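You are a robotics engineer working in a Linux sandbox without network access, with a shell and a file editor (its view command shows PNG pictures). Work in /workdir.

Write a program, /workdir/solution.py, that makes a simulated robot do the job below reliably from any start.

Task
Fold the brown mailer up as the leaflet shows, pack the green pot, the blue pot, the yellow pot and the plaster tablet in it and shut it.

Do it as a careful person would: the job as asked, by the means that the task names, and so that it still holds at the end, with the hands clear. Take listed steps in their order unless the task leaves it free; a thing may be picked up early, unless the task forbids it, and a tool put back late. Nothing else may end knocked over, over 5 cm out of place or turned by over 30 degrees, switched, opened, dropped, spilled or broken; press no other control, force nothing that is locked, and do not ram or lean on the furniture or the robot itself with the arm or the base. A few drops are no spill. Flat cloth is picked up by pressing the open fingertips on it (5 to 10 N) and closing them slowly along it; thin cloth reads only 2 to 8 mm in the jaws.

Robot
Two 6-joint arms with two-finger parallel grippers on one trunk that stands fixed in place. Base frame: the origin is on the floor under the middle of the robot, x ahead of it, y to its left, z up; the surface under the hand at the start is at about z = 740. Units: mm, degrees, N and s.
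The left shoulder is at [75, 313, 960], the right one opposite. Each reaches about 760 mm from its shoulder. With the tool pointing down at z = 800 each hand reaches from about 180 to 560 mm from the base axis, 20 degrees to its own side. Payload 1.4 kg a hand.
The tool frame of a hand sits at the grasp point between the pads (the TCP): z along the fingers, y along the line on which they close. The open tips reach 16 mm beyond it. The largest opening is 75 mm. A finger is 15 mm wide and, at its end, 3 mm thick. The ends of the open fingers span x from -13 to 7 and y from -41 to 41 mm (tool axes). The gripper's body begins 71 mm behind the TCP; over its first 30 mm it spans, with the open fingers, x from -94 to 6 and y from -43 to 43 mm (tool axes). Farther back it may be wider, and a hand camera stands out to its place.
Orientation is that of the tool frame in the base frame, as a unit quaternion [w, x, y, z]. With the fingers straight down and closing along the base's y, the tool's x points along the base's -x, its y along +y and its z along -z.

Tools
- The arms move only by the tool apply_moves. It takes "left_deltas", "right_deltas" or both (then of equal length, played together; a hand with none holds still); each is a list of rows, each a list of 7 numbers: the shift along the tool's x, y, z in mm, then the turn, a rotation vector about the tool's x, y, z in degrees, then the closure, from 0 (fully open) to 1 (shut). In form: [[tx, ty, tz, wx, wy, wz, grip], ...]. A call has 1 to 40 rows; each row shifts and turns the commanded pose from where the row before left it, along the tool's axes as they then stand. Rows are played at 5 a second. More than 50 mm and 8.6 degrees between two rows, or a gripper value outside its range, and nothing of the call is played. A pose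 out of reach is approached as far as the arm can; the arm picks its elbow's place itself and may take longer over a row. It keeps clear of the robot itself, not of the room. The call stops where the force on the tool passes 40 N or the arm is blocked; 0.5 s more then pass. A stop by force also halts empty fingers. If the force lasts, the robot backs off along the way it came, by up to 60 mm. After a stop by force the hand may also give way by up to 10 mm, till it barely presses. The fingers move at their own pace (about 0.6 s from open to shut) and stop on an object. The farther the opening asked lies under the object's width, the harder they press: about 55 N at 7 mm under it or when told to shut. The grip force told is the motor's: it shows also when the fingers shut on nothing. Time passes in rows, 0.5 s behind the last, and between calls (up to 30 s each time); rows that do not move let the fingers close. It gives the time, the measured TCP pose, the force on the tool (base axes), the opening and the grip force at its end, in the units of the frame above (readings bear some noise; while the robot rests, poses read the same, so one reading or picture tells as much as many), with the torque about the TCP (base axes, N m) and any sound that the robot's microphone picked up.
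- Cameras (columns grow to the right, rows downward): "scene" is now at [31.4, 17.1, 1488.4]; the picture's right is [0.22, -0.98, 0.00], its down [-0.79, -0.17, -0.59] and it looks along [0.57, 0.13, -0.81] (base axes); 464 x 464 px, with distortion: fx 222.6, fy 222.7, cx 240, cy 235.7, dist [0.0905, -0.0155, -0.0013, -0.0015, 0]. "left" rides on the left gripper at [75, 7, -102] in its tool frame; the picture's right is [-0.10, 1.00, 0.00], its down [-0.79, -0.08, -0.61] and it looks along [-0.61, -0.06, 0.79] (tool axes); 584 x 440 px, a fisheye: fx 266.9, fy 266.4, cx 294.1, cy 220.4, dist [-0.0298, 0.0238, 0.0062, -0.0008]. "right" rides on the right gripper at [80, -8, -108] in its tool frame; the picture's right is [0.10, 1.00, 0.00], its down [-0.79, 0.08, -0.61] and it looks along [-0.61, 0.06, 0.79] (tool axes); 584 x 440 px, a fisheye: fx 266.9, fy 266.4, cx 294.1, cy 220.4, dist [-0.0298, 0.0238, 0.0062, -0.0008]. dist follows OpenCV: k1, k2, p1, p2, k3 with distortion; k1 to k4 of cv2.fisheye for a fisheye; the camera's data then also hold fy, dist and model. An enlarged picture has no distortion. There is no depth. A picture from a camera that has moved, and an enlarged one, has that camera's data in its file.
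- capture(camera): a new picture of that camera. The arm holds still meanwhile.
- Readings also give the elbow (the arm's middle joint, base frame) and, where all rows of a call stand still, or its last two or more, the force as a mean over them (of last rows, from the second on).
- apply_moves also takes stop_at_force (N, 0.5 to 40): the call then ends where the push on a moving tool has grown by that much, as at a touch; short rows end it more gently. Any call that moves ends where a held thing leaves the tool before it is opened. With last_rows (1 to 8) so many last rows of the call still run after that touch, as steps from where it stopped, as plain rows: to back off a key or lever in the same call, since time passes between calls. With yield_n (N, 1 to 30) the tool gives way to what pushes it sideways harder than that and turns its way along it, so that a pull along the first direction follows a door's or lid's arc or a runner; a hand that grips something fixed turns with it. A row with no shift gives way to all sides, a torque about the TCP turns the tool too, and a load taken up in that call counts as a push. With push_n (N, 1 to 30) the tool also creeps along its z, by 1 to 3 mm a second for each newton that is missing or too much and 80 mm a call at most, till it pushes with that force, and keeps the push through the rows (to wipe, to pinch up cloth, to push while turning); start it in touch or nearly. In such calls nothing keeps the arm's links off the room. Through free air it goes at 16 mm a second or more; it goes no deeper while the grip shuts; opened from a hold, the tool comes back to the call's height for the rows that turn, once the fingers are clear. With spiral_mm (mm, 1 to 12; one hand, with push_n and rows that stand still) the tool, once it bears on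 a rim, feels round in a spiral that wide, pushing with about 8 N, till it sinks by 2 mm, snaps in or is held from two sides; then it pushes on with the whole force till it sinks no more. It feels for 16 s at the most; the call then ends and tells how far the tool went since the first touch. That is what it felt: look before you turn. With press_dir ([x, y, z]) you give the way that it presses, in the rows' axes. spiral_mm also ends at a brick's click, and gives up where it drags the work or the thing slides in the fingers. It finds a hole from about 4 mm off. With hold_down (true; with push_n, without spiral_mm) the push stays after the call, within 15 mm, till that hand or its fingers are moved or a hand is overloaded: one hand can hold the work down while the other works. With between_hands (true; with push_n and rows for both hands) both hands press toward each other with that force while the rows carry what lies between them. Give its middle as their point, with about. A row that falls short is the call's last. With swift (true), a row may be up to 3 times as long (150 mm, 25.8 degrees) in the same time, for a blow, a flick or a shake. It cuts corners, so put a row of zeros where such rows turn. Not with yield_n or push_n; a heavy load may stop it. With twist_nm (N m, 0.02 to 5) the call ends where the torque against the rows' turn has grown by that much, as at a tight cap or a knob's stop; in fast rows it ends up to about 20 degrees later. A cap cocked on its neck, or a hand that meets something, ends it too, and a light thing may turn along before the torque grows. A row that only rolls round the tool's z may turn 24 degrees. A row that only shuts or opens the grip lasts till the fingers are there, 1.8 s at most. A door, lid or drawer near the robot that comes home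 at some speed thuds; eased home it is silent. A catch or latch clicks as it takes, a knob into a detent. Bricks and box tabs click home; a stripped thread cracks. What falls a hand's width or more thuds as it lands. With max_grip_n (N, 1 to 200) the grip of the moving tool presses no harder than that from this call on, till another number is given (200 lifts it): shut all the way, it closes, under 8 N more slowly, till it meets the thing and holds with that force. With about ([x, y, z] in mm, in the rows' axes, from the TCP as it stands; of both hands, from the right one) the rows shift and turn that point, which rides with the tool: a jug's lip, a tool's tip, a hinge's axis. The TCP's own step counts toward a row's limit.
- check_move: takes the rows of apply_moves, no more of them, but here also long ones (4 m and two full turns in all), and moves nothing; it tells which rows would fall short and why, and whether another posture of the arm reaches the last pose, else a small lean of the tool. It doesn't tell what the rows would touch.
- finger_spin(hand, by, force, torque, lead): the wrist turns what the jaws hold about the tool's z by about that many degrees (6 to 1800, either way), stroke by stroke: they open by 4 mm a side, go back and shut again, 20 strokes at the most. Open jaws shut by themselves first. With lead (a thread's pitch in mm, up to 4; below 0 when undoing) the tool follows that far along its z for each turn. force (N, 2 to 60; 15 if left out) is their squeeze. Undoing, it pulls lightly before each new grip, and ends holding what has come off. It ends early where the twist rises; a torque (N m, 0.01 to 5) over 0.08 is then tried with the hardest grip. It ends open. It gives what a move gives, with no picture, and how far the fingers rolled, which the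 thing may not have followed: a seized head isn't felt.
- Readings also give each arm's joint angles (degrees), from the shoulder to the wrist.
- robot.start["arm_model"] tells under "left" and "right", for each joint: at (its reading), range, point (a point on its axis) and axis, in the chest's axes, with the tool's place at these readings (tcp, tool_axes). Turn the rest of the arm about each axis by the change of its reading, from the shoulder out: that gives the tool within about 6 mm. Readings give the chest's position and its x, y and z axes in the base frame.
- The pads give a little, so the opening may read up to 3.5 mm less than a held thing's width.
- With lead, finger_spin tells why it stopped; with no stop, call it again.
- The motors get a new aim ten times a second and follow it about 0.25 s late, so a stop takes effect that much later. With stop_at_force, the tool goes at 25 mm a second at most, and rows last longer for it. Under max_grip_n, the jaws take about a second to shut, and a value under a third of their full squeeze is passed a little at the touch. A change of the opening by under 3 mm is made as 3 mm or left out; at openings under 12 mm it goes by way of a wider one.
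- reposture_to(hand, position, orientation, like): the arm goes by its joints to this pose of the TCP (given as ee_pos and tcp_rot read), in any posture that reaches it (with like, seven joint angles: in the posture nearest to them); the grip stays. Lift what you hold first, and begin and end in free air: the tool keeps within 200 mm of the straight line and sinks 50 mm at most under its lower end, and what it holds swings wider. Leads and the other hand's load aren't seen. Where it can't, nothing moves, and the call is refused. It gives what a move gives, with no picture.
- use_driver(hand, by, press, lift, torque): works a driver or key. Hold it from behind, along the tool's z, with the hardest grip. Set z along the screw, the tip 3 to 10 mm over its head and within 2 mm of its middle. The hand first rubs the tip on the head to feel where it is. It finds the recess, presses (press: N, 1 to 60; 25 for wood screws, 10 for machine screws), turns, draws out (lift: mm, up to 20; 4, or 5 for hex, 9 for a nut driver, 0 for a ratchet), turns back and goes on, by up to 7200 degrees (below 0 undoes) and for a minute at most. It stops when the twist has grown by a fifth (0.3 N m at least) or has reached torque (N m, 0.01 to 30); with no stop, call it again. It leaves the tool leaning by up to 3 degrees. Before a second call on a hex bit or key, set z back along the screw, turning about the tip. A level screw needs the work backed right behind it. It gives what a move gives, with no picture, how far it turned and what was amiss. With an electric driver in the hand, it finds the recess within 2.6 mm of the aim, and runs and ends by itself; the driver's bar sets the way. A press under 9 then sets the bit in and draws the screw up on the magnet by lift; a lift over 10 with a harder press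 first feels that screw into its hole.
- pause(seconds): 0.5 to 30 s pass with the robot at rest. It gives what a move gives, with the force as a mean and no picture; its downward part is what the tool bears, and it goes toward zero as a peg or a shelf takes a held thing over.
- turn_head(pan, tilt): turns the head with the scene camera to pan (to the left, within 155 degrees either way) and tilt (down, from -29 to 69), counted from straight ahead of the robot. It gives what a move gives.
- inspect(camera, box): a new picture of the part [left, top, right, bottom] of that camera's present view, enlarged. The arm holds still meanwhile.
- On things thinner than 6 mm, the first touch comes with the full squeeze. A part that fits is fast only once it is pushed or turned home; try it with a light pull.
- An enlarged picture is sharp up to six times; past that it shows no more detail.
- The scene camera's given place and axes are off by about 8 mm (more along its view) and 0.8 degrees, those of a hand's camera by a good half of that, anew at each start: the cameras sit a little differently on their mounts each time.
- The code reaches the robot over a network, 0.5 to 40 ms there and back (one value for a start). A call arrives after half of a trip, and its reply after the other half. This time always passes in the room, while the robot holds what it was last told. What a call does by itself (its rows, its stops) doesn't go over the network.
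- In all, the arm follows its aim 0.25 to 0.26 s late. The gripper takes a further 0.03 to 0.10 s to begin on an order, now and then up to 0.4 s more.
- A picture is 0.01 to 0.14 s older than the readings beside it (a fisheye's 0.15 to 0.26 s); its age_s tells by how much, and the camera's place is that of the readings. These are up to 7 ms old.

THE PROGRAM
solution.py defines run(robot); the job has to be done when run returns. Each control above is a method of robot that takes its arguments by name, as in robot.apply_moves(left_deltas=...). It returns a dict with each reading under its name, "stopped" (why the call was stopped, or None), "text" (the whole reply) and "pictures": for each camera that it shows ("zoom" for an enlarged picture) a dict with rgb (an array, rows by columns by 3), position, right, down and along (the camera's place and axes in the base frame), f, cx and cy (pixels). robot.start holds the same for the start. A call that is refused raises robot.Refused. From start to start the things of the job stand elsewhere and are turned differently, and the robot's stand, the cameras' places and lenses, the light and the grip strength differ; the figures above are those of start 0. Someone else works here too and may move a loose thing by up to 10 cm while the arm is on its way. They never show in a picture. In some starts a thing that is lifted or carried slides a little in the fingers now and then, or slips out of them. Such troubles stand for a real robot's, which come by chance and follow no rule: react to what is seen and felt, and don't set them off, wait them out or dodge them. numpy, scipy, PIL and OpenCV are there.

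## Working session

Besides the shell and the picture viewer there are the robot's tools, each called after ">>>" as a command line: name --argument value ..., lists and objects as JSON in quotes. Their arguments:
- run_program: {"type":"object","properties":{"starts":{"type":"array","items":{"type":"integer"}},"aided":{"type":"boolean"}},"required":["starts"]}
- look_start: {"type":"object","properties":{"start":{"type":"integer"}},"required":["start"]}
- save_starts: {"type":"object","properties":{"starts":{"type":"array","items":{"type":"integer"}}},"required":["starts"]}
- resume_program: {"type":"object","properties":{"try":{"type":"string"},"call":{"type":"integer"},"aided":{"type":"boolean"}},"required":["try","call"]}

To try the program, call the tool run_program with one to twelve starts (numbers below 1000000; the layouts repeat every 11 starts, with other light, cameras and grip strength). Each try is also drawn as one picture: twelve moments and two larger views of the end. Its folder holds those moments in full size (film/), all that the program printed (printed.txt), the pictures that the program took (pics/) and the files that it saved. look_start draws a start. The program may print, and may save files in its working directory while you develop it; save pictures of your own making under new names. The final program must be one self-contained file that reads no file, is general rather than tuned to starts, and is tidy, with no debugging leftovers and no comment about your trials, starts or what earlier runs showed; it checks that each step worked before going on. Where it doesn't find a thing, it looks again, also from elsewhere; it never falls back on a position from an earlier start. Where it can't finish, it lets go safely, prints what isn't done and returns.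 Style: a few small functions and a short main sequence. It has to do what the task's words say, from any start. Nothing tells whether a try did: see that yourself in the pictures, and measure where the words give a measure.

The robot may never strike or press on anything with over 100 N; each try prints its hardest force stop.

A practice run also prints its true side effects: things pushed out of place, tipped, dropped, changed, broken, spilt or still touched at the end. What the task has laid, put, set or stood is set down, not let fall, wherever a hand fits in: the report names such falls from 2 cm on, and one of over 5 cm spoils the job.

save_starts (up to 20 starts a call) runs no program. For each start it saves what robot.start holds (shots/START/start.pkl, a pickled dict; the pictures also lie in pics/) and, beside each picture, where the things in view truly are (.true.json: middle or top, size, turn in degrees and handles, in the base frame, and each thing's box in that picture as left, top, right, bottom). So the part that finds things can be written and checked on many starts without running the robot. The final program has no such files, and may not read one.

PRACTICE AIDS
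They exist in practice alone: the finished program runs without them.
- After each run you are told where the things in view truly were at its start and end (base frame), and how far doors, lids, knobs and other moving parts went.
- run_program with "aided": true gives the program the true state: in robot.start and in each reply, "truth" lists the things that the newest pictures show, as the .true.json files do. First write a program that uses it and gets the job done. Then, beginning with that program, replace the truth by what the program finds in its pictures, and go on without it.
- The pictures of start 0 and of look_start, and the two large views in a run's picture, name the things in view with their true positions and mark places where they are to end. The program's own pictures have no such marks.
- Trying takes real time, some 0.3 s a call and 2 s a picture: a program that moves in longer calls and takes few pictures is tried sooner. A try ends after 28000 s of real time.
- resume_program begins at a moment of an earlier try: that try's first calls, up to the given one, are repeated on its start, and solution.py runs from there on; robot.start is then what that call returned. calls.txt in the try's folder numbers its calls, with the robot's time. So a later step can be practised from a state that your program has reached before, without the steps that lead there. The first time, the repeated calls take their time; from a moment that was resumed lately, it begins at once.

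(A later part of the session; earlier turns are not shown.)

>>> run_program --starts '[0,1,8,3,4]' --aided true

```text
start 0: the program ran to its end; ended at 253 s after 139 calls; force stops 0; side effects: none; picture: runs/072_start0/film.png
truly, at the start (base frame, mm): brown mailer middle [416.0, 61.0, 741.0], turned -94.0 degrees; green pot middle [593.0, 257.0, 754.0], turned 108.0 degrees; brown mailer inside top [420.0, 60.0, 743.0], turned -94.0 degrees; blue pot middle [528.0, 335.0, 754.0], turned 101.0 degrees; yellow pot middle [586.0, -125.0, 754.0], turned 15.0 degrees; plaster tablet middle [559.0, -211.0, 750.0], turned -95.0 degrees; tall blue weir middle [500.0, -400.0, 784.0], turned -90.0 degrees; middle yellow weir middle [500.0, -440.0, 779.0], turned -90.0 degrees; trap lid middle [388.0, -595.0, 753.0], turned -90.0 degrees; low green weir middle [500.0, -360.0, 774.0], turned -90.0 degrees; trap tank middle [570.0, -609.0, 792.0], turned -90.0 degrees; brown mailer left inner wall middle [428.0, 246.0, 741.0], turned to 0.0 degrees (shut 90.0, open 0.0); brown mailer right inner wall middle [404.0, -125.0, 741.0], turned to 0.0 degrees (shut 90.0, open 0.0); brown mailer left wall top middle [426.0, 218.0, 741.0], turned to 0.0 degrees (shut 90.0, open 0.0); plate middle [680.0, 690.0, 831.0], turned 90.0 degrees; brown mailer left front ear middle [351.0, 186.0, 741.0], turned to -0.0 degrees (shut 90.0, open 0.0)
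truly, at the end (base frame, mm): brown mailer middle [419.0, 94.0, 741.0], turned -107.0 degrees; green pot middle [593.0, 257.0, 754.0], turned 108.0 degrees; brown mailer inside top [423.0, 93.0, 743.0], turned -107.0 degrees; blue pot middle [528.0, 335.0, 754.0], turned 101.0 degrees; yellow pot middle [506.0, -276.0, 754.0], turned 0.0 degrees; plaster tablet middle [559.0, -211.0, 750.0], turned -95.0 degrees; brown mailer right front ear middle [343.0, 16.0, 773.0], turned to 98.7 degrees (shut 90.0, open 0.0); brown mailer front wall middle [356.0, 113.0, 760.0], turned to 46.2 degrees (shut 90.0, open 0.0); brown mailer right outer wall middle [385.0, -22.0, 760.0], turned to 46.9 degrees (shut 90.0, open 0.0); brown mailer right wall top middle [379.0, -40.0, 781.0], turned to 1.4 degrees (shut 90.0, open 0.0); brown mailer left front ear middle [391.0, 229.0, 759.0], turned to 0.0 degrees (shut 90.0, open 0.0); brown mailer right inner wall middle [374.0, -58.0, 803.0], turned to 1.4 degrees (shut 90.0, open 0.0); brown mailer right back ear middle [427.0, -13.0, 771.0], turned to 88.3 degrees (shut 90.0, open 0.0); brown mailer back wall middle [475.0, 78.0, 766.0], turned to 69.6 degrees (shut 90.0, open 0.0); brown mailer lid middle [492.0, 73.0, 836.0], turned to 9.6 degrees (shut 90.0, open 0.0); brown mailer left outer wall middle [456.0, 218.0, 742.0], turned to 0.1 degrees (shut 90.0, open 0.0)
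truly, parts that move: brown mailer left inner wall turns from 90 (shut) to 0 (open) degrees: 0 at the start, 0 to 0 on the way, -0 at the end; brown mailer right inner wall turns from 90 (shut) to 0 (open) degrees: 0 at the start, 0 to 6.5 on the way, 1.4 at the end; brown mailer left wall top turns from 90 (shut) to 0 (open) degrees: 0 at the start, 0 to 0 on the way, -0 at the end; brown mailer left front ear turns from 90 (shut) to 0 (open) degrees: -0 at the start, -0 to -0 on the way, 0 at the end; brown mailer left outer wall turns from 90 (shut) to 0 (open) degrees: -0 at the start, -1.7 to 0.7 on the way, 0.1 at the end; brown mailer left back ear turns from 90 (shut) to 0 (open) degrees: 0 at the start, -6.3 to 1.6 on the way, -0.5 at the end; brown mailer left lid wing turns from 90 (shut) to 0 (open) degrees: 0 at the start, 0 to 1.5 on the way, 1.4 at the end; brown mailer back wall turns from 90 (shut) to 0 (open) degrees: -0 at the start, -0 to 140.7 on the way, 69.6 at the end
TROUBLE earsL the arms were in each other's way

start 1: the program ran to its end; ended at 157 s after 105 calls; force stops 0; side effects: none; picture: runs/072_start1/film.png
truly, at the start (base frame, mm): brown mailer middle [437.0, 119.0, 741.0], turned -81.0 degrees; green pot middle [666.0, 391.0, 754.0], turned 88.0 degrees; brown mailer inside top [441.0, 119.0, 743.0], turned -81.0 degrees; blue pot middle [406.0, 400.0, 754.0], turned 85.0 degrees; yellow pot middle [614.0, -112.0, 754.0], turned -114.0 degrees; plaster tablet middle [485.0, -141.0, 750.0], turned -28.0 degrees; trap lid middle [438.0, -545.0, 753.0], turned -90.0 degrees; brown mailer left front ear middle [345.0, 226.0, 741.0], turned to -0.0 degrees (shut 90.0, open 0.0); brown mailer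 left wall top middle [411.0, 274.0, 741.0], turned to 0.0 degrees (shut 90.0, open 0.0); brown mailer left inner wall middle [407.0, 302.0, 741.0], turned to 0.0 degrees (shut 90.0, open 0.0); middle yellow weir middle [550.0, -390.0, 779.0], turned -90.0 degrees; brown mailer left outer wall middle [416.0, 246.0, 741.0], turned to -0.0 degrees (shut 90.0, open 0.0); tall blue weir middle [550.0, -350.0, 784.0], turned -90.0 degrees; low green weir middle [550.0, -310.0, 774.0], turned -90.0 degrees; brown mailer front wall middle [363.0, 107.0, 741.0], turned to 0.0 degrees (shut 90.0, open 0.0); brown mailer left back ear middle [489.0, 250.0, 741.0], turned to 0.0 degrees (shut 90.0, open 0.0)
truly, at the end (base frame, mm): brown mailer middle [445.0, 43.0, 742.0], turned -98.0 degrees; green pot middle [507.0, 369.0, 754.0], turned 87.0 degrees; brown mailer inside top [449.0, 43.0, 743.0], turned -98.0 degrees; blue pot middle [406.0, 400.0, 754.0], turned 85.0 degrees; yellow pot middle [433.0, -298.0, 754.0], turned -132.0 degrees; plaster tablet middle [525.0, -226.0, 750.0], turned -81.0 degrees; brown mailer right back ear middle [500.0, -87.0, 742.0], turned to 0.4 degrees (shut 90.0, open 0.0); brown mailer left back ear middle [533.0, 153.0, 742.0], turned to 0.9 degrees (shut 90.0, open 0.0); brown mailer left outer wall middle [462.0, 171.0, 742.0], turned to 0.4 degrees (shut 90.0, open 0.0); brown mailer right outer wall middle [427.0, -85.0, 742.0], turned to 0.2 degrees (shut 90.0, open 0.0); brown mailer right wall top middle [423.0, -113.0, 742.0], turned to -0.0 degrees (shut 90.0, open 0.0); brown mailer left wall top middle [466.0, 200.0, 742.0], turned to -0.0 degrees (shut 90.0, open 0.0); brown mailer back wall middle [519.0, 33.0, 742.0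], turned to 0.0 degrees (shut 90.0, open 0.0); brown mailer right lid wing middle [576.0, -86.0, 742.0], turned to 0.3 degrees (shut 90.0, open 0.0); brown mailer right inner wall middle [419.0, -141.0, 742.0], turned to -0.0 degrees (shut 90.0, open 0.0); brown mailer left inner wall middle [470.0, 227.0, 742.0], turned to -0.0 degrees (shut 90.0, open 0.0)
truly, parts that move: brown mailer left front ear turns from 90 (shut) to 0 (open) degrees: -0 at the start, -0 to -0 on the way, 0 at the end; brown mailer left wall top turns from 90 (shut) to 0 (open) degrees: 0 at the start, 0 to 0 on the way, -0 at the end; brown mailer left inner wall turns from 90 (shut) to 0 (open) degrees: 0 at the start, 0 to 0 on the way, -0 at the end; brown mailer left outer wall turns from 90 (shut) to 0 (open) degrees: -0 at the start, -0 to 0.4 on the way, 0.4 at the end; brown mailer front wall turns from 90 (shut) to 0 (open) degrees: 0 at the start, 0 to 0 on the way, 0 at the end; brown mailer left back ear turns from 90 (shut) to 0 (open) degrees: 0 at the start, 0 to 0.9 on the way, 0.9 at the end; brown mailer back wall turns from 90 (shut) to 0 (open) degrees: -0 at the start, -0 to 0.1 on the way, 0 at the end; brown mailer lid turns from 90 (shut) to 0 (open) degrees: -0 at the start, -0 to -0 on the way, -0 at the end
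TROUBLE walls a place is out of reach

start 8: the program ran to its end; ended at 266 s after 149 calls; force stops 0; side effects: none; picture: runs/072_start8/film.png
truly, at the start (base frame, mm): brown mailer middle [362.0, 94.0, 741.0], turned -127.0 degrees; green pot middle [274.0, 293.0, 754.0], turned 148.0 degrees; brown mailer inside top [365.0, 92.0, 743.0], turned -127.0 degrees; blue pot middle [394.0, 297.0, 754.0], turned 88.0 degrees; yellow pot middle [589.0, -264.0, 754.0], turned 10.0 degrees; plaster tablet middle [337.0, -213.0, 750.0], turned 156.0 degrees; brown mailer right wall top middle [267.0, -33.0, 741.0], turned to 0.0 degrees (shut 90.0, open 0.0); brown mailer right inner wall middle [251.0, -55.0, 741.0], turned to 0.0 degrees (shut 90.0, open 0.0); brown mailer right outer wall middle [285.0, -9.0, 741.0], turned to -0.0 degrees (shut 90.0, open 0.0); brown mailer right back ear middle [348.0, -47.0, 741.0], turned to 0.0 degrees (shut 90.0, open 0.0); brown mailer right front ear middle [231.0, 41.0, 741.0], turned to -0.0 degrees (shut 90.0, open 0.0); brown mailer left front ear middle [375.0, 235.0, 741.0], turned to -0.0 degrees (shut 90.0, open 0.0); brown mailer right lid wing middle [415.0, -83.0, 741.0], turned to 0.0 degrees (shut 90.0, open 0.0); brown mailer front wall middle [302.0, 138.0, 741.0], turned to 0.0 degrees (shut 90.0, open 0.0); brown mailer back wall middle [422.0, 50.0, 741.0], turned to -0.0 degrees (shut 90.0, open 0.0); brown mailer left outer wall middle [439.0, 198.0, 741.0], turned to -0.0 degrees (shut 90.0, open 0.0)
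truly, at the end (base frame, mm): brown mailer middle [425.0, 76.0, 741.0], turned -108.0 degrees; green pot middle [274.0, 293.0, 754.0], turned 148.0 degrees; brown mailer inside top [429.0, 74.0, 743.0], turned -108.0 degrees; blue pot middle [399.0, 339.0, 754.0], turned 95.0 degrees; yellow pot middle [589.0, -264.0, 754.0], turned 10.0 degrees; plaster tablet middle [334.0, -315.0, 750.0], turned 89.0 degrees; brown mailer right front ear middle [346.0, 0.0, 773.0], turned to 98.8 degrees (shut 90.0, open 0.0); brown mailer front wall middle [362.0, 97.0, 760.0], turned to 46.1 degrees (shut 90.0, open 0.0); brown mailer right wall top middle [380.0, -57.0, 782.0], turned to 1.4 degrees (shut 90.0, open 0.0); brown mailer right outer wall middle [387.0, -39.0, 760.0], turned to 47.4 degrees (shut 90.0, open 0.0); brown mailer right inner wall middle [375.0, -74.0, 803.0], turned to 1.4 degrees (shut 90.0, open 0.0); brown mailer left front ear middle [401.0, 211.0, 759.0], turned to 0.1 degrees (shut 90.0, open 0.0); brown mailer right back ear middle [428.0, -33.0, 771.0], turned to 85.0 degrees (shut 90.0, open 0.0); brown mailer right lid wing middle [461.0, -53.0, 837.0], turned to 1.4 degrees (shut 90.0, open 0.0); brown mailer left outer wall middle [466.0, 198.0, 742.0], turned to 0.0 degrees (shut 90.0, open 0.0); brown mailer back wall middle [479.0, 57.0, 766.0], turned to 70.9 degrees (shut 90.0, open 0.0)
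truly, parts that move: brown mailer right wall top turns from 90 (shut) to 0 (open) degrees: 0 at the start, 0 to 7.5 on the way, 1.4 at the end; brown mailer right inner wall turns from 90 (shut) to 0 (open) degrees: 0 at the start, 0 to 6.7 on the way, 1.4 at the end; brown mailer right outer wall turns from 90 (shut) to 0 (open) degrees: -0 at the start, -0 to 90.5 on the way, 47.4 at the end; brown mailer right back ear turns from 90 (shut) to 0 (open) degrees: 0 at the start, 0 to 149.6 on the way, 85 at the end; brown mailer right front ear turns from 90 (shut) to 0 (open) degrees: -0 at the start, -0.6 to 172 on the way, 98.8 at the end; brown mailer left front ear turns from 90 (shut) to 0 (open) degrees: -0 at the start, -0 to 0.1 on the way, 0.1 at the end; brown mailer right lid wing turns from 90 (shut) to 0 (open) degrees: 0 at the start, 0 to 1.4 on the way, 1.4 at the end; brown mailer front wall turns from 90 (shut) to 0 (open) degrees: 0 at the start, -3.5 to 81.9 on the way, 46.1 at the end
TROUBLE earsL the arms were in each other's way

start 3: the program ran to its end; ended at 309 s after 205 calls; force stops 1, the hardest at 40 N; side effects: none; picture: runs/072_start3/film.png
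truly, at the start (base frame, mm): brown mailer middle [546.0, 142.0, 741.0], turned 94.0 degrees; green pot middle [653.0, 344.0, 754.0], turned 71.0 degrees; brown mailer inside top [542.0, 142.0, 743.0], turned 94.0 degrees; blue pot middle [538.0, 375.0, 754.0], turned 69.0 degrees; yellow pot middle [485.0, -148.0, 754.0], turned -66.0 degrees; plaster tablet middle [590.0, -258.0, 750.0], turned 106.0 degrees; brown mailer right lid wing middle [391.0, 241.0, 741.0], turned to 0.0 degrees (shut 90.0, open 0.0); brown mailer tuck flap middle [330.0, 126.0, 741.0], turned to -0.0 degrees (shut 90.0, open 0.0); brown mailer lid middle [399.0, 131.0, 741.0], turned to -0.0 degrees (shut 90.0, open 0.0); trap lid middle [438.0, -595.0, 753.0], turned -90.0 degrees; middle yellow weir middle [550.0, -440.0, 779.0], turned -90.0 degrees; brown mailer right back ear middle [465.0, 257.0, 741.0], turned to 0.0 degrees (shut 90.0, open 0.0); tall blue weir middle [550.0, -400.0, 784.0], turned -90.0 degrees; brown mailer back wall middle [472.0, 136.0, 741.0], turned to -0.0 degrees (shut 90.0, open 0.0); low green weir middle [550.0, -360.0, 774.0], turned -90.0 degrees; brown mailer right outer wall middle [537.0, 270.0, 741.0], turned to -0.0 degrees (shut 90.0, open 0.0)
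truly, at the end (base frame, mm): brown mailer middle [448.0, 53.0, 742.0], turned -110.0 degrees; green pot middle [337.0, 369.0, 754.0], turned 82.0 degrees; brown mailer inside top [452.0, 52.0, 743.0], turned -110.0 degrees; blue pot middle [409.0, 337.0, 754.0], turned 69.0 degrees; yellow pot middle [512.0, -268.0, 754.0], turned -81.0 degrees; plaster tablet middle [590.0, -258.0, 750.0], turned 106.0 degrees; brown mailer right back ear middle [475.0, -85.0, 742.0], turned to 1.4 degrees (shut 90.0, open 0.0); brown mailer left outer wall middle [492.0, 174.0, 742.0], turned to 0.1 degrees (shut 90.0, open 0.0); brown mailer left back ear middle [558.0, 142.0, 742.0], turned to 0.9 degrees (shut 90.0, open 0.0); brown mailer back wall middle [518.0, 28.0, 741.0], turned to 0.1 degrees (shut 90.0, open 0.0); brown mailer right outer wall middle [404.0, -68.0, 742.0], turned to 0.3 degrees (shut 90.0, open 0.0); brown mailer left wall top middle [501.0, 202.0, 742.0], turned to -0.0 degrees (shut 90.0, open 0.0); brown mailer right lid wing middle [550.0, -101.0, 742.0], turned to 1.2 degrees (shut 90.0, open 0.0); brown mailer right wall top middle [394.0, -95.0, 742.0], turned to -0.1 degrees (shut 90.0, open 0.0); brown mailer left front ear middle [420.0, 192.0, 742.0], turned to 0.5 degrees (shut 90.0, open 0.0); brown mailer lid middle [587.0, 3.0, 742.0], turned to 0.0 degrees (shut 90.0, open 0.0)
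truly, parts that move: brown mailer right lid wing turns from 90 (shut) to 0 (open) degrees: 0 at the start, 0 to 1.4 on the way, 1.2 at the end; brown mailer tuck flap turns from 90 (shut) to 0 (open) degrees: -0 at the start, -0 to 0.9 on the way, 0.8 at the end; brown mailer lid turns from 90 (shut) to 0 (open) degrees: -0 at the start, -0 to 0.2 on the way, 0 at the end; brown mailer right back ear turns from 90 (shut) to 0 (open) degrees: 0 at the start, 0 to 1.4 on the way, 1.4 at the end; brown mailer back wall turns from 90 (shut) to 0 (open) degrees: -0 at the start, -0.1 to 0.1 on the way, 0.1 at the end; brown mailer right outer wall turns from 90 (shut) to 0 (open) degrees: -0 at the start, -0 to 0.4 on the way, 0.3 at the end; brown mailer right inner wall turns from 90 (shut) to 0 (open) degrees: 0 at the start, 0 to 0 on the way, -0 at the end; brown mailer right wall top turns from 90 (shut) to 0 (open) degrees: 0 at the start, -0.1 to 0 on the way, -0.1 at the end
TROUBLE square stopped in row 5 (right hand): the force on the tool passed its limit at 40 N (the readings are from

start 4: the program ran to its end; ended at 132 s after 86 calls; force stops 0; side effects: none; picture: runs/072_start4/film.png
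truly, at the start (base frame, mm): brown mailer middle [490.0, 81.0, 741.0], turned -116.0 degrees; green pot middle [663.0, 235.0, 754.0], turned -34.0 degrees; brown mailer inside top [494.0, 79.0, 743.0], turned -116.0 degrees; blue pot middle [499.0, 378.0, 754.0], turned 138.0 degrees; yellow pot middle [496.0, -136.0, 754.0], turned -46.0 degrees; plaster tablet middle [512.0, -251.0, 750.0], turned 88.0 degrees; brown mailer front wall middle [424.0, 114.0, 741.0], turned to 0.0 degrees (shut 90.0, open 0.0); brown mailer left front ear middle [479.0, 222.0, 741.0], turned to -0.0 degrees (shut 90.0, open 0.0); brown mailer right front ear middle [371.0, 5.0, 741.0], turned to -0.0 degrees (shut 90.0, open 0.0); brown mailer left outer wall middle [548.0, 196.0, 741.0], turned to -0.0 degrees (shut 90.0, open 0.0); brown mailer left wall top middle [560.0, 222.0, 741.0], turned to 0.0 degrees (shut 90.0, open 0.0); trap lid middle [488.0, -545.0, 753.0], turned -90.0 degrees; brown mailer left inner wall middle [573.0, 247.0, 741.0], turned to 0.0 degrees (shut 90.0, open 0.0); brown mailer right outer wall middle [433.0, -34.0, 741.0], turned to -0.0 degrees (shut 90.0, open 0.0); brown mailer back wall middle [557.0, 48.0, 741.0], turned to -0.0 degrees (shut 90.0, open 0.0); brown mailer left back ear middle [609.0, 157.0, 741.0], turned to 0.0 degrees (shut 90.0, open 0.0)
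truly, at the end (base frame, mm): brown mailer middle [497.0, 54.0, 742.0], turned -106.0 degrees; green pot middle [422.0, 357.0, 754.0], turned -20.0 degrees; brown mailer inside top [500.0, 53.0, 743.0], turned -106.0 degrees; blue pot middle [499.0, 378.0, 754.0], turned 138.0 degrees; yellow pot middle [441.0, -296.0, 754.0], turned -66.0 degrees; plaster tablet middle [512.0, -251.0, 750.0], turned 88.0 degrees; brown mailer right back ear middle [534.0, -82.0, 742.0], turned to 0.3 degrees (shut 90.0, open 0.0); brown mailer left outer wall middle [532.0, 178.0, 742.0], turned to 0.4 degrees (shut 90.0, open 0.0); brown mailer left back ear middle [600.0, 150.0, 742.0], turned to 0.5 degrees (shut 90.0, open 0.0); brown mailer back wall middle [568.0, 34.0, 742.0], turned to -0.0 degrees (shut 90.0, open 0.0); brown mailer right outer wall middle [462.0, -70.0, 742.0], turned to 0.0 degrees (shut 90.0, open 0.0); brown mailer left wall top middle [539.0, 206.0, 742.0], turned to -0.0 degrees (shut 90.0, open 0.0); brown mailer right lid wing middle [609.0, -92.0, 742.0], turned to 0.2 degrees (shut 90.0, open 0.0); brown mailer left front ear middle [459.0, 190.0, 742.0], turned to 0.0 degrees (shut 90.0, open 0.0); brown mailer right wall top middle [454.0, -98.0, 742.0], turned to -0.0 degrees (shut 90.0, open 0.0); brown mailer front wall middle [425.0, 74.0, 742.0], turned to 0.2 degrees (shut 90.0, open 0.0)
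truly, parts that move: brown mailer front wall turns from 90 (shut) to 0 (open) degrees: 0 at the start, 0 to 0.2 on the way, 0.2 at the end; brown mailer left front ear turns from 90 (shut) to 0 (open) degrees: -0 at the start, -0 to -0 on the way, 0 at the end; brown mailer right front ear turns from 90 (shut) to 0 (open) degrees: -0 at the start, -0 to -0 on the way, -0 at the end; brown mailer left outer wall turns from 90 (shut) to 0 (open) degrees: -0 at the start, -0 to 0.4 on the way, 0.4 at the end; brown mailer left wall top turns from 90 (shut) to 0 (open) degrees: 0 at the start, 0 to 0 on the way, -0 at the end; brown mailer left inner wall turns from 90 (shut) to 0 (open) degrees: 0 at the start, 0 to 0 on the way, -0 at the end; brown mailer right outer wall turns from 90 (shut) to 0 (open) degrees: -0 at the start, -0 to 0.1 on the way, 0 at the end; brown mailer back wall turns from 90 (shut) to 0 (open) degrees: -0 at the start, -0 to -0 on the way, -0 at the end
TROUBLE walls a place is out of reach
```

```bash
cd /workdir; for s in 0 1 8 3 4; do echo "--- $s"; grep "== done\|TROUBLE" runs/072_start$s/log.txt | cut -c1-100 | sed 's/== done//' | tr '\n' ';'; done
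```

```text
--- 0
31@62  survey 11:58:25;57@95  clear 11:59:35;65@108  square 12:00:03;97@181  walls 12:04:01;116@215  earsR 12:06:25;128@239  side 12:07:55;136@252 TROUBLE earsL the arms were in each other's way;--- 1
31@60  survey 11:57:38;80@124  clear 12:00:03;100@156  square 12:01:16;102@156 TROUBLE walls a place is out of reach;--- 8
31@62  survey 11:57:32;61@100  clear 11:58:59;75@121  square 11:59:50;107@194  walls 12:04:13;126@229  earsR 12:06:40;138@252  side 12:08:08;146@265 TROUBLE earsL the arms were in each other's way;--- 3
31@61  survey 11:57:38;74@120  clear 11:59:48;202@308 TROUBLE square stopped in row 5 (right hand): the force on the tool passed its limit at 40 N;--- 4
31@61  survey 11:57:44;61@101  clear 11:59:09;81@131  square 12:00:21;83@131 TROUBLE walls a place is out of reach;
```

```bash
cd /workdir; sed -n '/done square/,$p' runs/072_start0/log.txt | cut -c1-150; grep "look\|drag 23[4-9]\|TROU" runs/072_start3/log.txt | grep -v "58\] off\| 3\] off \[ *-*[0-4] *-*[0-4] *-*[0-4]\]" | cut -c1-100
```

```text
65@108 == done square 12:00:03
66@108 look raise_walls - q0.98 [404  42 -97] err [-0.2  0.3 -0.4] 
67@108 look lay_square - q0.98 [404  42 -97] err [-0.2  0.2 -0.4] 
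68@110   . lift_front 99 r [42 88 70] off [0 0 1] w0.0 F 18 
69@112   . lift_front 100 r [42 88  3] off [ 1  0 -3] w0.0 F 23 
70@116   . get_under 76 l [  42 -116   45] off [ 3 -4 -1] w63.7 F 4 
72@116 look get_under l q0.90 [404  40 -98] err [-0.8 -1.4 -0.6] 
73@118   . get_under 78 l [  42 -111   -1] off [-1 -2  3] w63.6 F 9 
74@120   . get_under 80 l [  42 -100    2] off [-1  1  1] w64.1 F 11 
75@124   . get_under 84 l [ 42 -99  12] off [ 0  1 -1] w64.2 F 5 B4
76@126   . get_under 84 l [ 42 -99  15] off [-8 48 26] w63.7 F 6 B0
77@127   . get_under 88 l [ 42 -99  40] off [1 1 1] w63.7 F 3 
78@129   . get_under 76 l [  42 -116   45] off [ 0 -2  0] w63.7 F 7 
80@129 look get_under l q0.92 [404  41 -98] err [-0.8 -0.8 -0.7] 
81@131   . get_under 78 l [  42 -111   -1] off [ 0 -2  2] w63.6 F 7 
82@133   . get_under 80 l [  42 -100    1] off [0 2 1] w64.3 F 9 
83@137   . get_under 84 l [ 42 -98  12] off [4 4 0] w64.3 F 4 B4
84@139   . get_under 84 l [ 42 -98  14] off [2 7 1] w64.2 F 3 B7
85@142   . get_under 84 l [ 42 -96  30] off [ 2 14  9] w64.1 F 4 F5 B15
86@143   . lift_front 103 r [42 88  3] off [-3 -1  0] w0.0 F 16 
87@146   . lift_front 104 l [ 42 -28  91] off [  1 -11  -8] w29.9 F 9 B36 lid3
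88@148   . lift_front 106 l [ 42 -27  92] off [ 0 -3 -2] w2.6 F 4 F8 B42
89@151   . lift_front 108 r [220  88 120] off [ 1 -1 -3] w0.0 F 2 B32
90@156   . lift_front 109 r [453 -55 199] off [ 0 -1 -1] w75.0 F 3 
91@162   . crease_back 129 l [ 64 -12 117] off [-5  4 13] w2.8 F 7 F12 B86
92@165   . crease_back 130 l [144  24  49] off [3 7 7] w2.8 F 13 F-5 B140 lid24 Lbe-5
94@178   . crease_back 134 l [ 19 -55  39] off [-12  19  13] w2.6 F 4 F73 B73 lid10 Lbe-1
95@180   . crease_back 136 l [ 18 -58  20] off [-6  9  8] w2.6 F 15 F82
96@180 look crease_back - q0.92 [414  29 -89] err [ 1.3  0.4 -0.1] F81 B78/73 lid3/10
97@181 == done walls 12:04:01
98@184   . fold_ear 164 r [171 -82  80] off [ 0  0 -2] w0.0 F 4 
100@184 look fold_ear r q0.76 [412  29 -89] err [-0.9  0.2 -0.1] F81 B77/73 lid5?
101@187   . fold_ear 166 r [126 -82  20] off [ 1 -1 -2] w0.0 F 4 
102@191   . fold_ear 167 r [ 75 -45  20] off [0 0 0] w0.0 F 8 Rfe172
104@198   . fold_ear 169 r [197 -35  70] off [-2  0 -1] w0.0 F 3 Rfe99
106@198 look fold_ear r q0.73 [413  26 -90] err [ 0.3 -2.9 -0.5] F81 B75 lid8? Rfe98
107@200   . fold_ear 164 r [171  84  80] off [ 0  0 -1] w0.0 F 4 
109@200 look fold_ear r q0.87 [413  28 -89] err [-0.4 -1.2 -0.4] F81 B74 lid9? Rfe99?
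110@203   . fold_ear 166 r [126  85  20] off [0 0 0] w0.0 F 4 
111@207   . fold_ear 167 r [75 47 20] off [ 8  3 -4] w0.0 F 9 B68 Rbe155
113@213   . fold_ear 169 r [197  38  70] off [ 0  0 -3] w0.0 F 4 Rbe89
115@213 look fold_ear r q0.77 [418  29 -88] err [ 0.9 -2.2 -0.7] F81 B69 lid9? Rfe98 Rbe89
116@215 == done earsR 12:06:25
117@219   . crease_side 196 r [265 -20  60] off [-1  1 -2] w0.0 F 2 
119@219 look crease_side r q0.82 [419  30 -88] err [ 1.9 -1.1 -0.8] F80 B70 lid8 Rfe99 Rbe88?
120@222   . crease_side 198 l [ 32 -47  79] off [-4  3  3] w2.6 F 4 F58
121@225   . crease_side 199 r [190 -20  28] off [ 8  3 -7] w0.0 F 6 F62 Rout7 Rtop4 Rin3
122@228   . crease_side 200 l [ 33 -66  29] off [ 3 -4  0] w2.8 F 16 F74 Rout10 Rtop7 Rin6
123@232   . crease_side 201 r [ 95 -20  84] off [2 3 0] w0.0 F 6 Rout89
125@237   . crease_side 203 r [245 -20  55] off [-1  1 -1] w0.0 F 2 Rout47 Rtop1 Rin1
127@237 look crease_side r q0.83 [412  34 -88] err [ 1.4 -0.7 -0.7] F72 B69 lid9? Rfe97 Rbe89? Rout47
128@239 == done side 12:07:55
129@240   . release 49 l [ 28 -64  27] off [ 2 -1  3] w2.6 F 3 F64
130@243   . release 50 l [158 -91 129] off [ 0 -6 -3] w29.6 F 4 
131@243 look hold_front - q0.87 [412  34 -89] err [ 1.8  1.3 -0.8] F45? B71? lid9? Rfe96/99 Rbe89 Rout45
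132@249   . hold_front 60 r [  75 -120  112] off [ 0  0 -1] w40.0 F 6 F46
135@249 look hold_front r q0.75* [ 417   94 -107] err [ 2.6  2.4 -0.2] F46 B70? lid9? Rfe101 Rbe87 Rout47
136@252   ! right hand out of reach, approached as far as the arm can row 11 (row 11: the arm would meet the other arm; short by 7.0 mm and 0.0 degree
136@252   ! the right forearm leant on something, up to 5 N 
136@252   . hold_front 62 r [ 55 -64  17] off [ -3 -42  39] w40.0 F 2 B70
136@252 TROUBLE earsL the arms were in each other's way
75@120 look lay_square - q0.96 [542 136  94] err [0.2 0.5 0.2] 
81@134 look lay_square - q0.95 [524  76  99] err [-0.8  0.9 -0.1] 
88@144 look lay_square - q0.96* [494  67 123] err [-0.7  1.1 -0.1] 
94@153 look lay_square - q0.91 [472  69 130] err [-0.6  1.5  0.1] 
101@163 look lay_square - q0.97* [500  81 148] err [-0.   1.  -0.4] 
106@172   . drag 234 l [-49 -11  59] off [1 0 0] w0.0 F 2 
108@172 look lay_square - q0.96* [502  83 153] err [ 0.2  0.3 -0.5] 
113@181   . drag 234 l [-46 -16  59] off [ 0  0 -1] w0.0 F 4 
114@181 look lay_square - q0.85 [504  82 156] err [-0.2  1.1  0.4] 
120@189 look lay_square - q0.96 [504  83 157] err [-0.5  0.6  0.1] 
127@200 look lay_square - q0.97* [510  93 167] err [-0.1  1.2 -0.6] 
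134@210 look lay_square - q0.96* [510  91 175] err [-0.2  1.2  0.4] 
141@219 look lay_square - q0.96* [505  89 180] err [-0.6  1.   0.2] 
147@228 look lay_square - q0.95 [ 501   89 -177] err [-0.3  1.   0.3] 
153@237 look lay_square - q0.96 [ 496   88 -174] err [-0.2  0.6  0.5] 
160@247 look lay_square - q0.96* [ 484   92 -162] err [-0.3  1.   0. ] 
167@257 look lay_square - q0.96* [ 467   89 -151] err [-0.3  1.1  0.1] 
173@266 look lay_square - q0.96 [ 455   80 -145] err [-0.   1.1 -0.4] 
179@274 look lay_square - q0.95 [ 447   75 -141] err [-0.1  1.3 -0.4] 
186@284 look lay_square - q0.97* [ 455   64 -126] err [-0.8  0.6 -0.2] 
192@294 look lay_square - q0.97 [ 450   57 -117] err [-0.2  0.3 -0.4] 
198@303 look lay_square - q0.98 [ 447   52 -112] err [-0.9  0.2 -0.5] 
202@308 TROUBLE square stopped in row 5 (right hand): the force on the tool passed its limit at 40 N
```

```bash
cd /workdir; ls; wc -l src/*.py; cat src/a_geom.py src/b_card.py
```

```text
__pycache__
all_scene.png
cal3.pkl
calib.pkl
camfit.pkl
camfit2.pkl
clear.py
d1.txt
d2.txt
dev.py
dry.py
dry2.py
exp_front.py
guard.pkl
hook.py
kin.py
last_backup.pkl
last_caught.pkl
last_clickL.pkl
last_clickR.pkl
last_earsL.pkl
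last_earsR.pkl
last_earsR2.pkl
last_flap.pkl
last_half.pkl
last_leftup.pkl
last_over.pkl
last_packed.pkl
last_pinchB.pkl
last_pinched.pkl
last_preR.pkl
last_rails.pkl
last_rightup.pkl
last_rollL.pkl
last_rollR.pkl
last_rolled.pkl
last_rolled2.pkl
last_rolledL.pkl
last_seatedR.pkl
last_shut.pkl
last_straight.pkl
last_top.pkl
last_touch.pkl
last_up.pkl
last_vgrip.pkl
last_walls.pkl
last_wingR.pkl
last_wings.pkl
lib.py
log.pkl
m.png
m2.png
main_dev.py
model.py
mont.py
old_state_walls.pkl
pics
rect.py
runs
s2.py
shots
showlog.py
solution.py
src
start0
state_backup.pkl
state_caught.pkl
state_clickL.pkl
state_clickR.pkl
state_earsL.pkl
state_earsR.pkl
state_earsR2.pkl
state_flap.pkl
state_flat.pkl
state_half.pkl
state_leftup.pkl
state_over.pkl
state_packed.pkl
state_pinchB.pkl
state_pinched.pkl
state_preR.pkl
state_rails.pkl
state_rightup.pkl
state_rollL.pkl
state_rollR.pkl
state_rolled.pkl
state_rolled2.pkl
state_rolledL.pkl
state_seatedR.pkl
state_shut.pkl
state_straight.pkl
state_top.pkl
state_touch.pkl
state_up.pkl
state_vgrip.pkl
state_walls.pkl
state_wingR.pkl
state_wings.pkl
steps.py
stiff.pkl
t1.py
t10.py
t11.py
t12.py
t13.py
t2.py
t3.py
t4.py
t5.py
t6.py
t7.py
t8.py
t9.py
x_lift.py
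   76 src/a_geom.py
  159 src/b_card.py
  150 src/c_see.py
   94 src/d_arm.py
   91 src/e_find.py
  193 src/f_move.py
  247 src/g_lay.py
  267 src/h_fold.py
  139 src/i_shut.py
    1 src/j_main.py
 1417 total
import time
from collections import namedtuple

import cv2
import numpy as np
from scipy.optimize import least_squares
from scipy.spatial.transform import Rotation

L, R = 'left', 'right'
SIGN = {L: -1, R: 1}
OTHER = {L: R, R: L}
X, Y, Z = np.eye(3)
TABLE = 740


# ---------------------------------------------------------------- geometry

def vec(*a):
    return np.array(a, float).ravel()


def unit(v):
    return v / np.linalg.norm(v, axis=-1, keepdims=True)


def turn(*rotvec):
    """The rotation matrix of a rotation vector in degrees."""
    return cv2.Rodrigues(np.radians(vec(*rotvec)))[0]


def rotvec(Q):
    return np.degrees(Rotation.from_matrix(Q).as_rotvec())


def heading(deg):
    return vec(np.cos(np.radians(deg)), np.sin(np.radians(deg)), 0)


def bearing(v):
    return np.degrees(np.arctan2(v[1], v[0]))


def wrap(deg, period=360):
    return (deg + period / 2) % period - period / 2


class Pose:
    """A rigid motion; calling it maps points."""

    def __init__(self, p=(0, 0, 0), Q=np.eye(3)):
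        self.p, self.Q = vec(*p), Q

    def __call__(self, P):
        return np.asarray(P, float) @ self.Q.T + self.p

    def __matmul__(self, other):
        return Pose(self(other.p), self.Q @ other.Q)

    def inv(self):
        return Pose(-self.Q.T @ self.p, self.Q.T)

    def moved(self, d, about):
        """Shifted by d[:3] and turned by d[3:] about a point."""
        Q = turn(d[3:])
        return Pose(about + Q @ (self.p - about) + d[:3], Q @ self.Q)

    def minus(self, other):
        return np.r_[self.p - other.p, rotvec(self.Q @ other.Q.T)]


def nudge(d):
    return Pose(d[:3], turn(d[3:]))


def on_table(x, y, yaw):
    return Pose((x, y, TABLE), turn(0, 0, yaw))
from a_geom import *

# ---------------------------------------------------------------- the mailer
# Its frame: origin on the table under the middle of the base, u to the right, v towards the lid, z up.

def both_sides(points):
    return points + [(-u, v) for u, v in points[::-1]]


def make_panels():
    """name: (parent, a point of the hinge, the way out from the hinge, outline in the flat blank)"""
    panels = {
        'base': (None, (0, 0), (0, 0), both_sides([(103.3, -49.2), (103.3, 49)])),
        'front': ('base', (0, -49.2), (0, -1), both_sides([(2, -89), (8, -92), (11, -100), (99.7, -100), (99.7, -49.2)])),
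        'back': ('base', (0, 49), (0, 1), both_sides([(99.7, 49), (99.7, 100.3)])),
        'lid': ('back', (0, 100.3), (0, 1), both_sides([(91.7, 100.3), (91.7, 194.4)])),
        'flap': ('lid', (0, 194.4), (0, 1), both_sides([(87, 194.4), (87, 219), (84, 230), (77, 237), (67, 240)]))}
    ear = [(99.7, 51), (140, 51), (144.5, 55), (144.5, 82), (120, 97), (99.7, 98)]
    for h, s in SIGN.items():
        for name, parent, u, outline in (
                ('front ear', 'front', 99.7, [(u, -v) for u, v in ear]),
                ('back ear', 'back', 99.7, ear),
                ('outer', 'base', 103.3, [(103.3, -50), (154.5, -50), (154.5, 50), (103.3, 50)]),
                ('top', h + ' outer', 154.5, [(154.5, -46), (161.2, -46), (161.2, 46), (154.5, 46)]),
                ('inner', h + ' top', 161.2, [(161.2, -46), (210, -43.5), (210, -10), (212.5, -10),
                                              (212.5, 10), (210, 10), (210, 43.5), (161.2, 46)]),
                ('wing', 'lid', 91.7, [(91.7, 103), (107, 109), (119, 119), (128, 132), (133, 146), (133, 174), (91.7, 189)])):
            panels[f'{h} {name}'] = (parent, (s * u, 0), (s, 0), [(s * a, b) for a, b in outline])
    return panels


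PANELS = make_panels()
NAMES = list(PANELS)
HINGES = NAMES[1:]
MIDDLE = vec(0, 45, 0)            # of the flat blank
HINGE_POINT = np.array([(*PANELS[n][1], 0) for n in HINGES])
HINGE_AXIS = np.cross([(*PANELS[n][2], 0) for n in HINGES], Z)
RIM, FOLD, DARK = range(3)        # kinds of edge: card against the room, card against card, a finger's
OUTLINES = [np.c_[p[3], np.zeros(len(p[3]))] for p in PANELS.values()]


def make_tables():
    """Which hinges move each panel, a map of the flat blank, and samples of the panels' edges."""
    chain, chart, edges = np.eye(len(NAMES)), np.full((400, 480), 255, np.uint8), []
    for k, (parent, _, _, _) in enumerate(PANELS.values()):
        if parent:
            chain[k] += chain[NAMES.index(parent)]
        P = OUTLINES[k]
        cv2.fillPoly(chart, [np.int32((P[:, :2] + (240, 130)) * 8)], k, shift=3)
        sense = np.sign(np.cross(P, np.roll(P, -1, 0))[:, 2].sum())
        for a, b in zip(P, np.roll(P, -1, 0)):
            n = round(np.linalg.norm(b - a) / 5)
            edges += [(k, *(a + (b - a) * (i + .5) / n), *(sense * unit(b - a))) for i in range(n)]
    edges = np.array(edges)
    return chain, chart, edges[:, 0].astype(int), edges[:, 1:4], edges[:, 4:]


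CHAIN, CHART, EDGE_PANEL, EDGE_POINT, EDGE_WAY = make_tables()


def panel_at(flat):
    """The index of the panel at points of the flat blank, 255 for none."""
    i = np.clip(np.rint(flat[..., :2] + (240, 130)), 0, (479, 399)).astype(int)
    return CHART[i[..., 1], i[..., 0]]


EDGE_NEXT = panel_at(EDGE_POINT + 1.6 * np.cross(EDGE_WAY, Z))


def cast(poses, eye, P):
    """For rays from eye through P: the distance at which each meets each panel, inf where it misses."""
    rays, reach = unit(P - eye), np.full((len(poses), len(P)), np.inf)
    for k, pose in enumerate(poses):
        e, d = pose.inv()(eye), rays @ pose.Q
        t = -e[2] / np.where(np.abs(d[:, 2]) < 1e-6, 1e-6, d[:, 2])
        hit = (t > 0) & (panel_at(e + d * t[:, None]) == k)
        reach[k, hit] = t[hit]
    return reach


def rigid_motion(P, about):
    """How points move per mm of shift and per degree of turn about a point."""
    arms = np.radians(np.cross(np.eye(3), (P - about)[:, None]))
    return np.concatenate([np.broadcast_to(np.eye(3), arms.shape), arms], 1)


class Mailer:
    """Where the mailer lies and how far each hinge is folded."""

    def __init__(self, pose, angles=None):
        self.pose, self.angles = pose, {**dict.fromkeys(HINGES, 0.), **(angles or {})}

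    def folded(self, angles):
        return Mailer(self.pose, {**self.angles, **angles})

    def moved(self, d):
        return Mailer(self.pose.moved(d[:6], self.pose.p), {n: self.angles[n] + a for n, a in zip(HINGES, d[6:])})

    def panels(self):
        """The pose of each panel: from the flat blank to the room."""
        poses = {'base': self.pose @ Pose((0, 0, 1.5))}
        for name, p, axis in zip(HINGES, HINGE_POINT, HINGE_AXIS):
            Q = turn(axis * self.angles[name])
            poses[name] = poses[PANELS[name][0]] @ Pose(p - Q @ p, Q)
        return list(poses.values())

    def place(self, name, u, v):
        """Where a point of a panel in the flat blank now is, in the mailer's frame."""
        return self.pose.inv()(self.panels()[NAMES.index(name)]((u, v, 0)))

    def solids(self):
        return [self.pose.inv()(pose(P)) for pose, P in zip(self.panels(), OUTLINES)]

    def edges(self, eye):
        """The edges seen from eye: their places, ways out, kinds, and how they move with pose and hinges."""
        poses, k = self.panels(), EDGE_PANEL
        Q, p = np.array([t.Q for t in poses]), np.array([t.p for t in poses])
        P, way = np.einsum('nij,nj->ni', Q[k], EDGE_POINT) + p[k], np.einsum('nij,nj->ni', Q[k], EDGE_WAY)
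        normal, ray, far = Q[k, :, 2], unit(P - eye), np.linalg.norm(P - eye, axis=1)
        out = unit(np.cross(way, ray))
        out *= np.sign((out * np.cross(way, normal)).sum(1))[:, None]
        joined = EDGE_NEXT < 255
        flush = joined & (np.abs((Q[EDGE_NEXT % 255, :, 2] * normal).sum(1)) > .85)
        hits = cast(poses, eye, P)
        hits[k, np.arange(len(k))] = np.inf
        shown = ~flush & (hits.min(0) > far - 4) & (np.abs((way * ray).sum(1)) < .93)
        k, P, out, normal, joined, far = (a[shown] for a in (k, P, out, normal, joined, far))
        P = P + out * np.where(joined, 1.5, 1.5 * np.abs((out * normal).sum(1)))[:, None]
        behind = np.minimum(cast(poses, eye, P + out * 1.5), cast(poses, eye, P + out * 4.5))
        beside = np.abs(normal @ Q[:, :, 2].T).T > .97
        plain = (beside & (np.abs(behind - far) < 9)).any(0)
        axes, points = np.einsum('nij,nj->ni', Q[1:], HINGE_AXIS), np.einsum('nij,nj->ni', Q[1:], HINGE_POINT) + p[1:]
        swing = np.radians(np.cross(axes, P[:, None] - points)) * CHAIN[k, 1:, None]
        motion = np.concatenate([rigid_motion(P, self.pose.p), swing], 1)
        return tuple(a[~plain] for a in (P, out, np.where(np.isinf(behind.min(0)), RIM, FOLD), motion))


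FINGER_OUTLINE = np.array([(6, 14.7, -30), (6, 10.2, -20), (6, 6.7, -10), (6, 5.1, 0), (6, 3.6, 8), (6, 2.4, 13.5), (6, .2, 14.3),
                           (-4.6, 0, 15.5), (-11.5, 0, 8), (-18.4, 0, 0), (-24.8, 0, -10), (-31, 0, -20)])


class Fingers:
    """The outline of a hand's fingers as its own camera sees it."""

    def __init__(self, pose, width):
        self.pose, self.width = pose, width

    def moved(self, d):
        return Fingers(self.pose.moved(d, self.pose.p), self.width)

    def edges(self, eye):
        P, out = [], []
        for s in (-1, 1):
            line = self.pose((FINGER_OUTLINE + (0, self.width / 2, 0)) * (1, s, 1))
            for a, b in zip(line, line[1:]):
                for t in (.17, .5, .83):
                    P.append(a + (b - a) * t)
                    out.append(s * unit(np.cross(P[-1] - eye, b - a)))
        return np.array(P), np.array(out), np.full(len(P), DARK), rigid_motion(np.array(P), self.pose.p)
```

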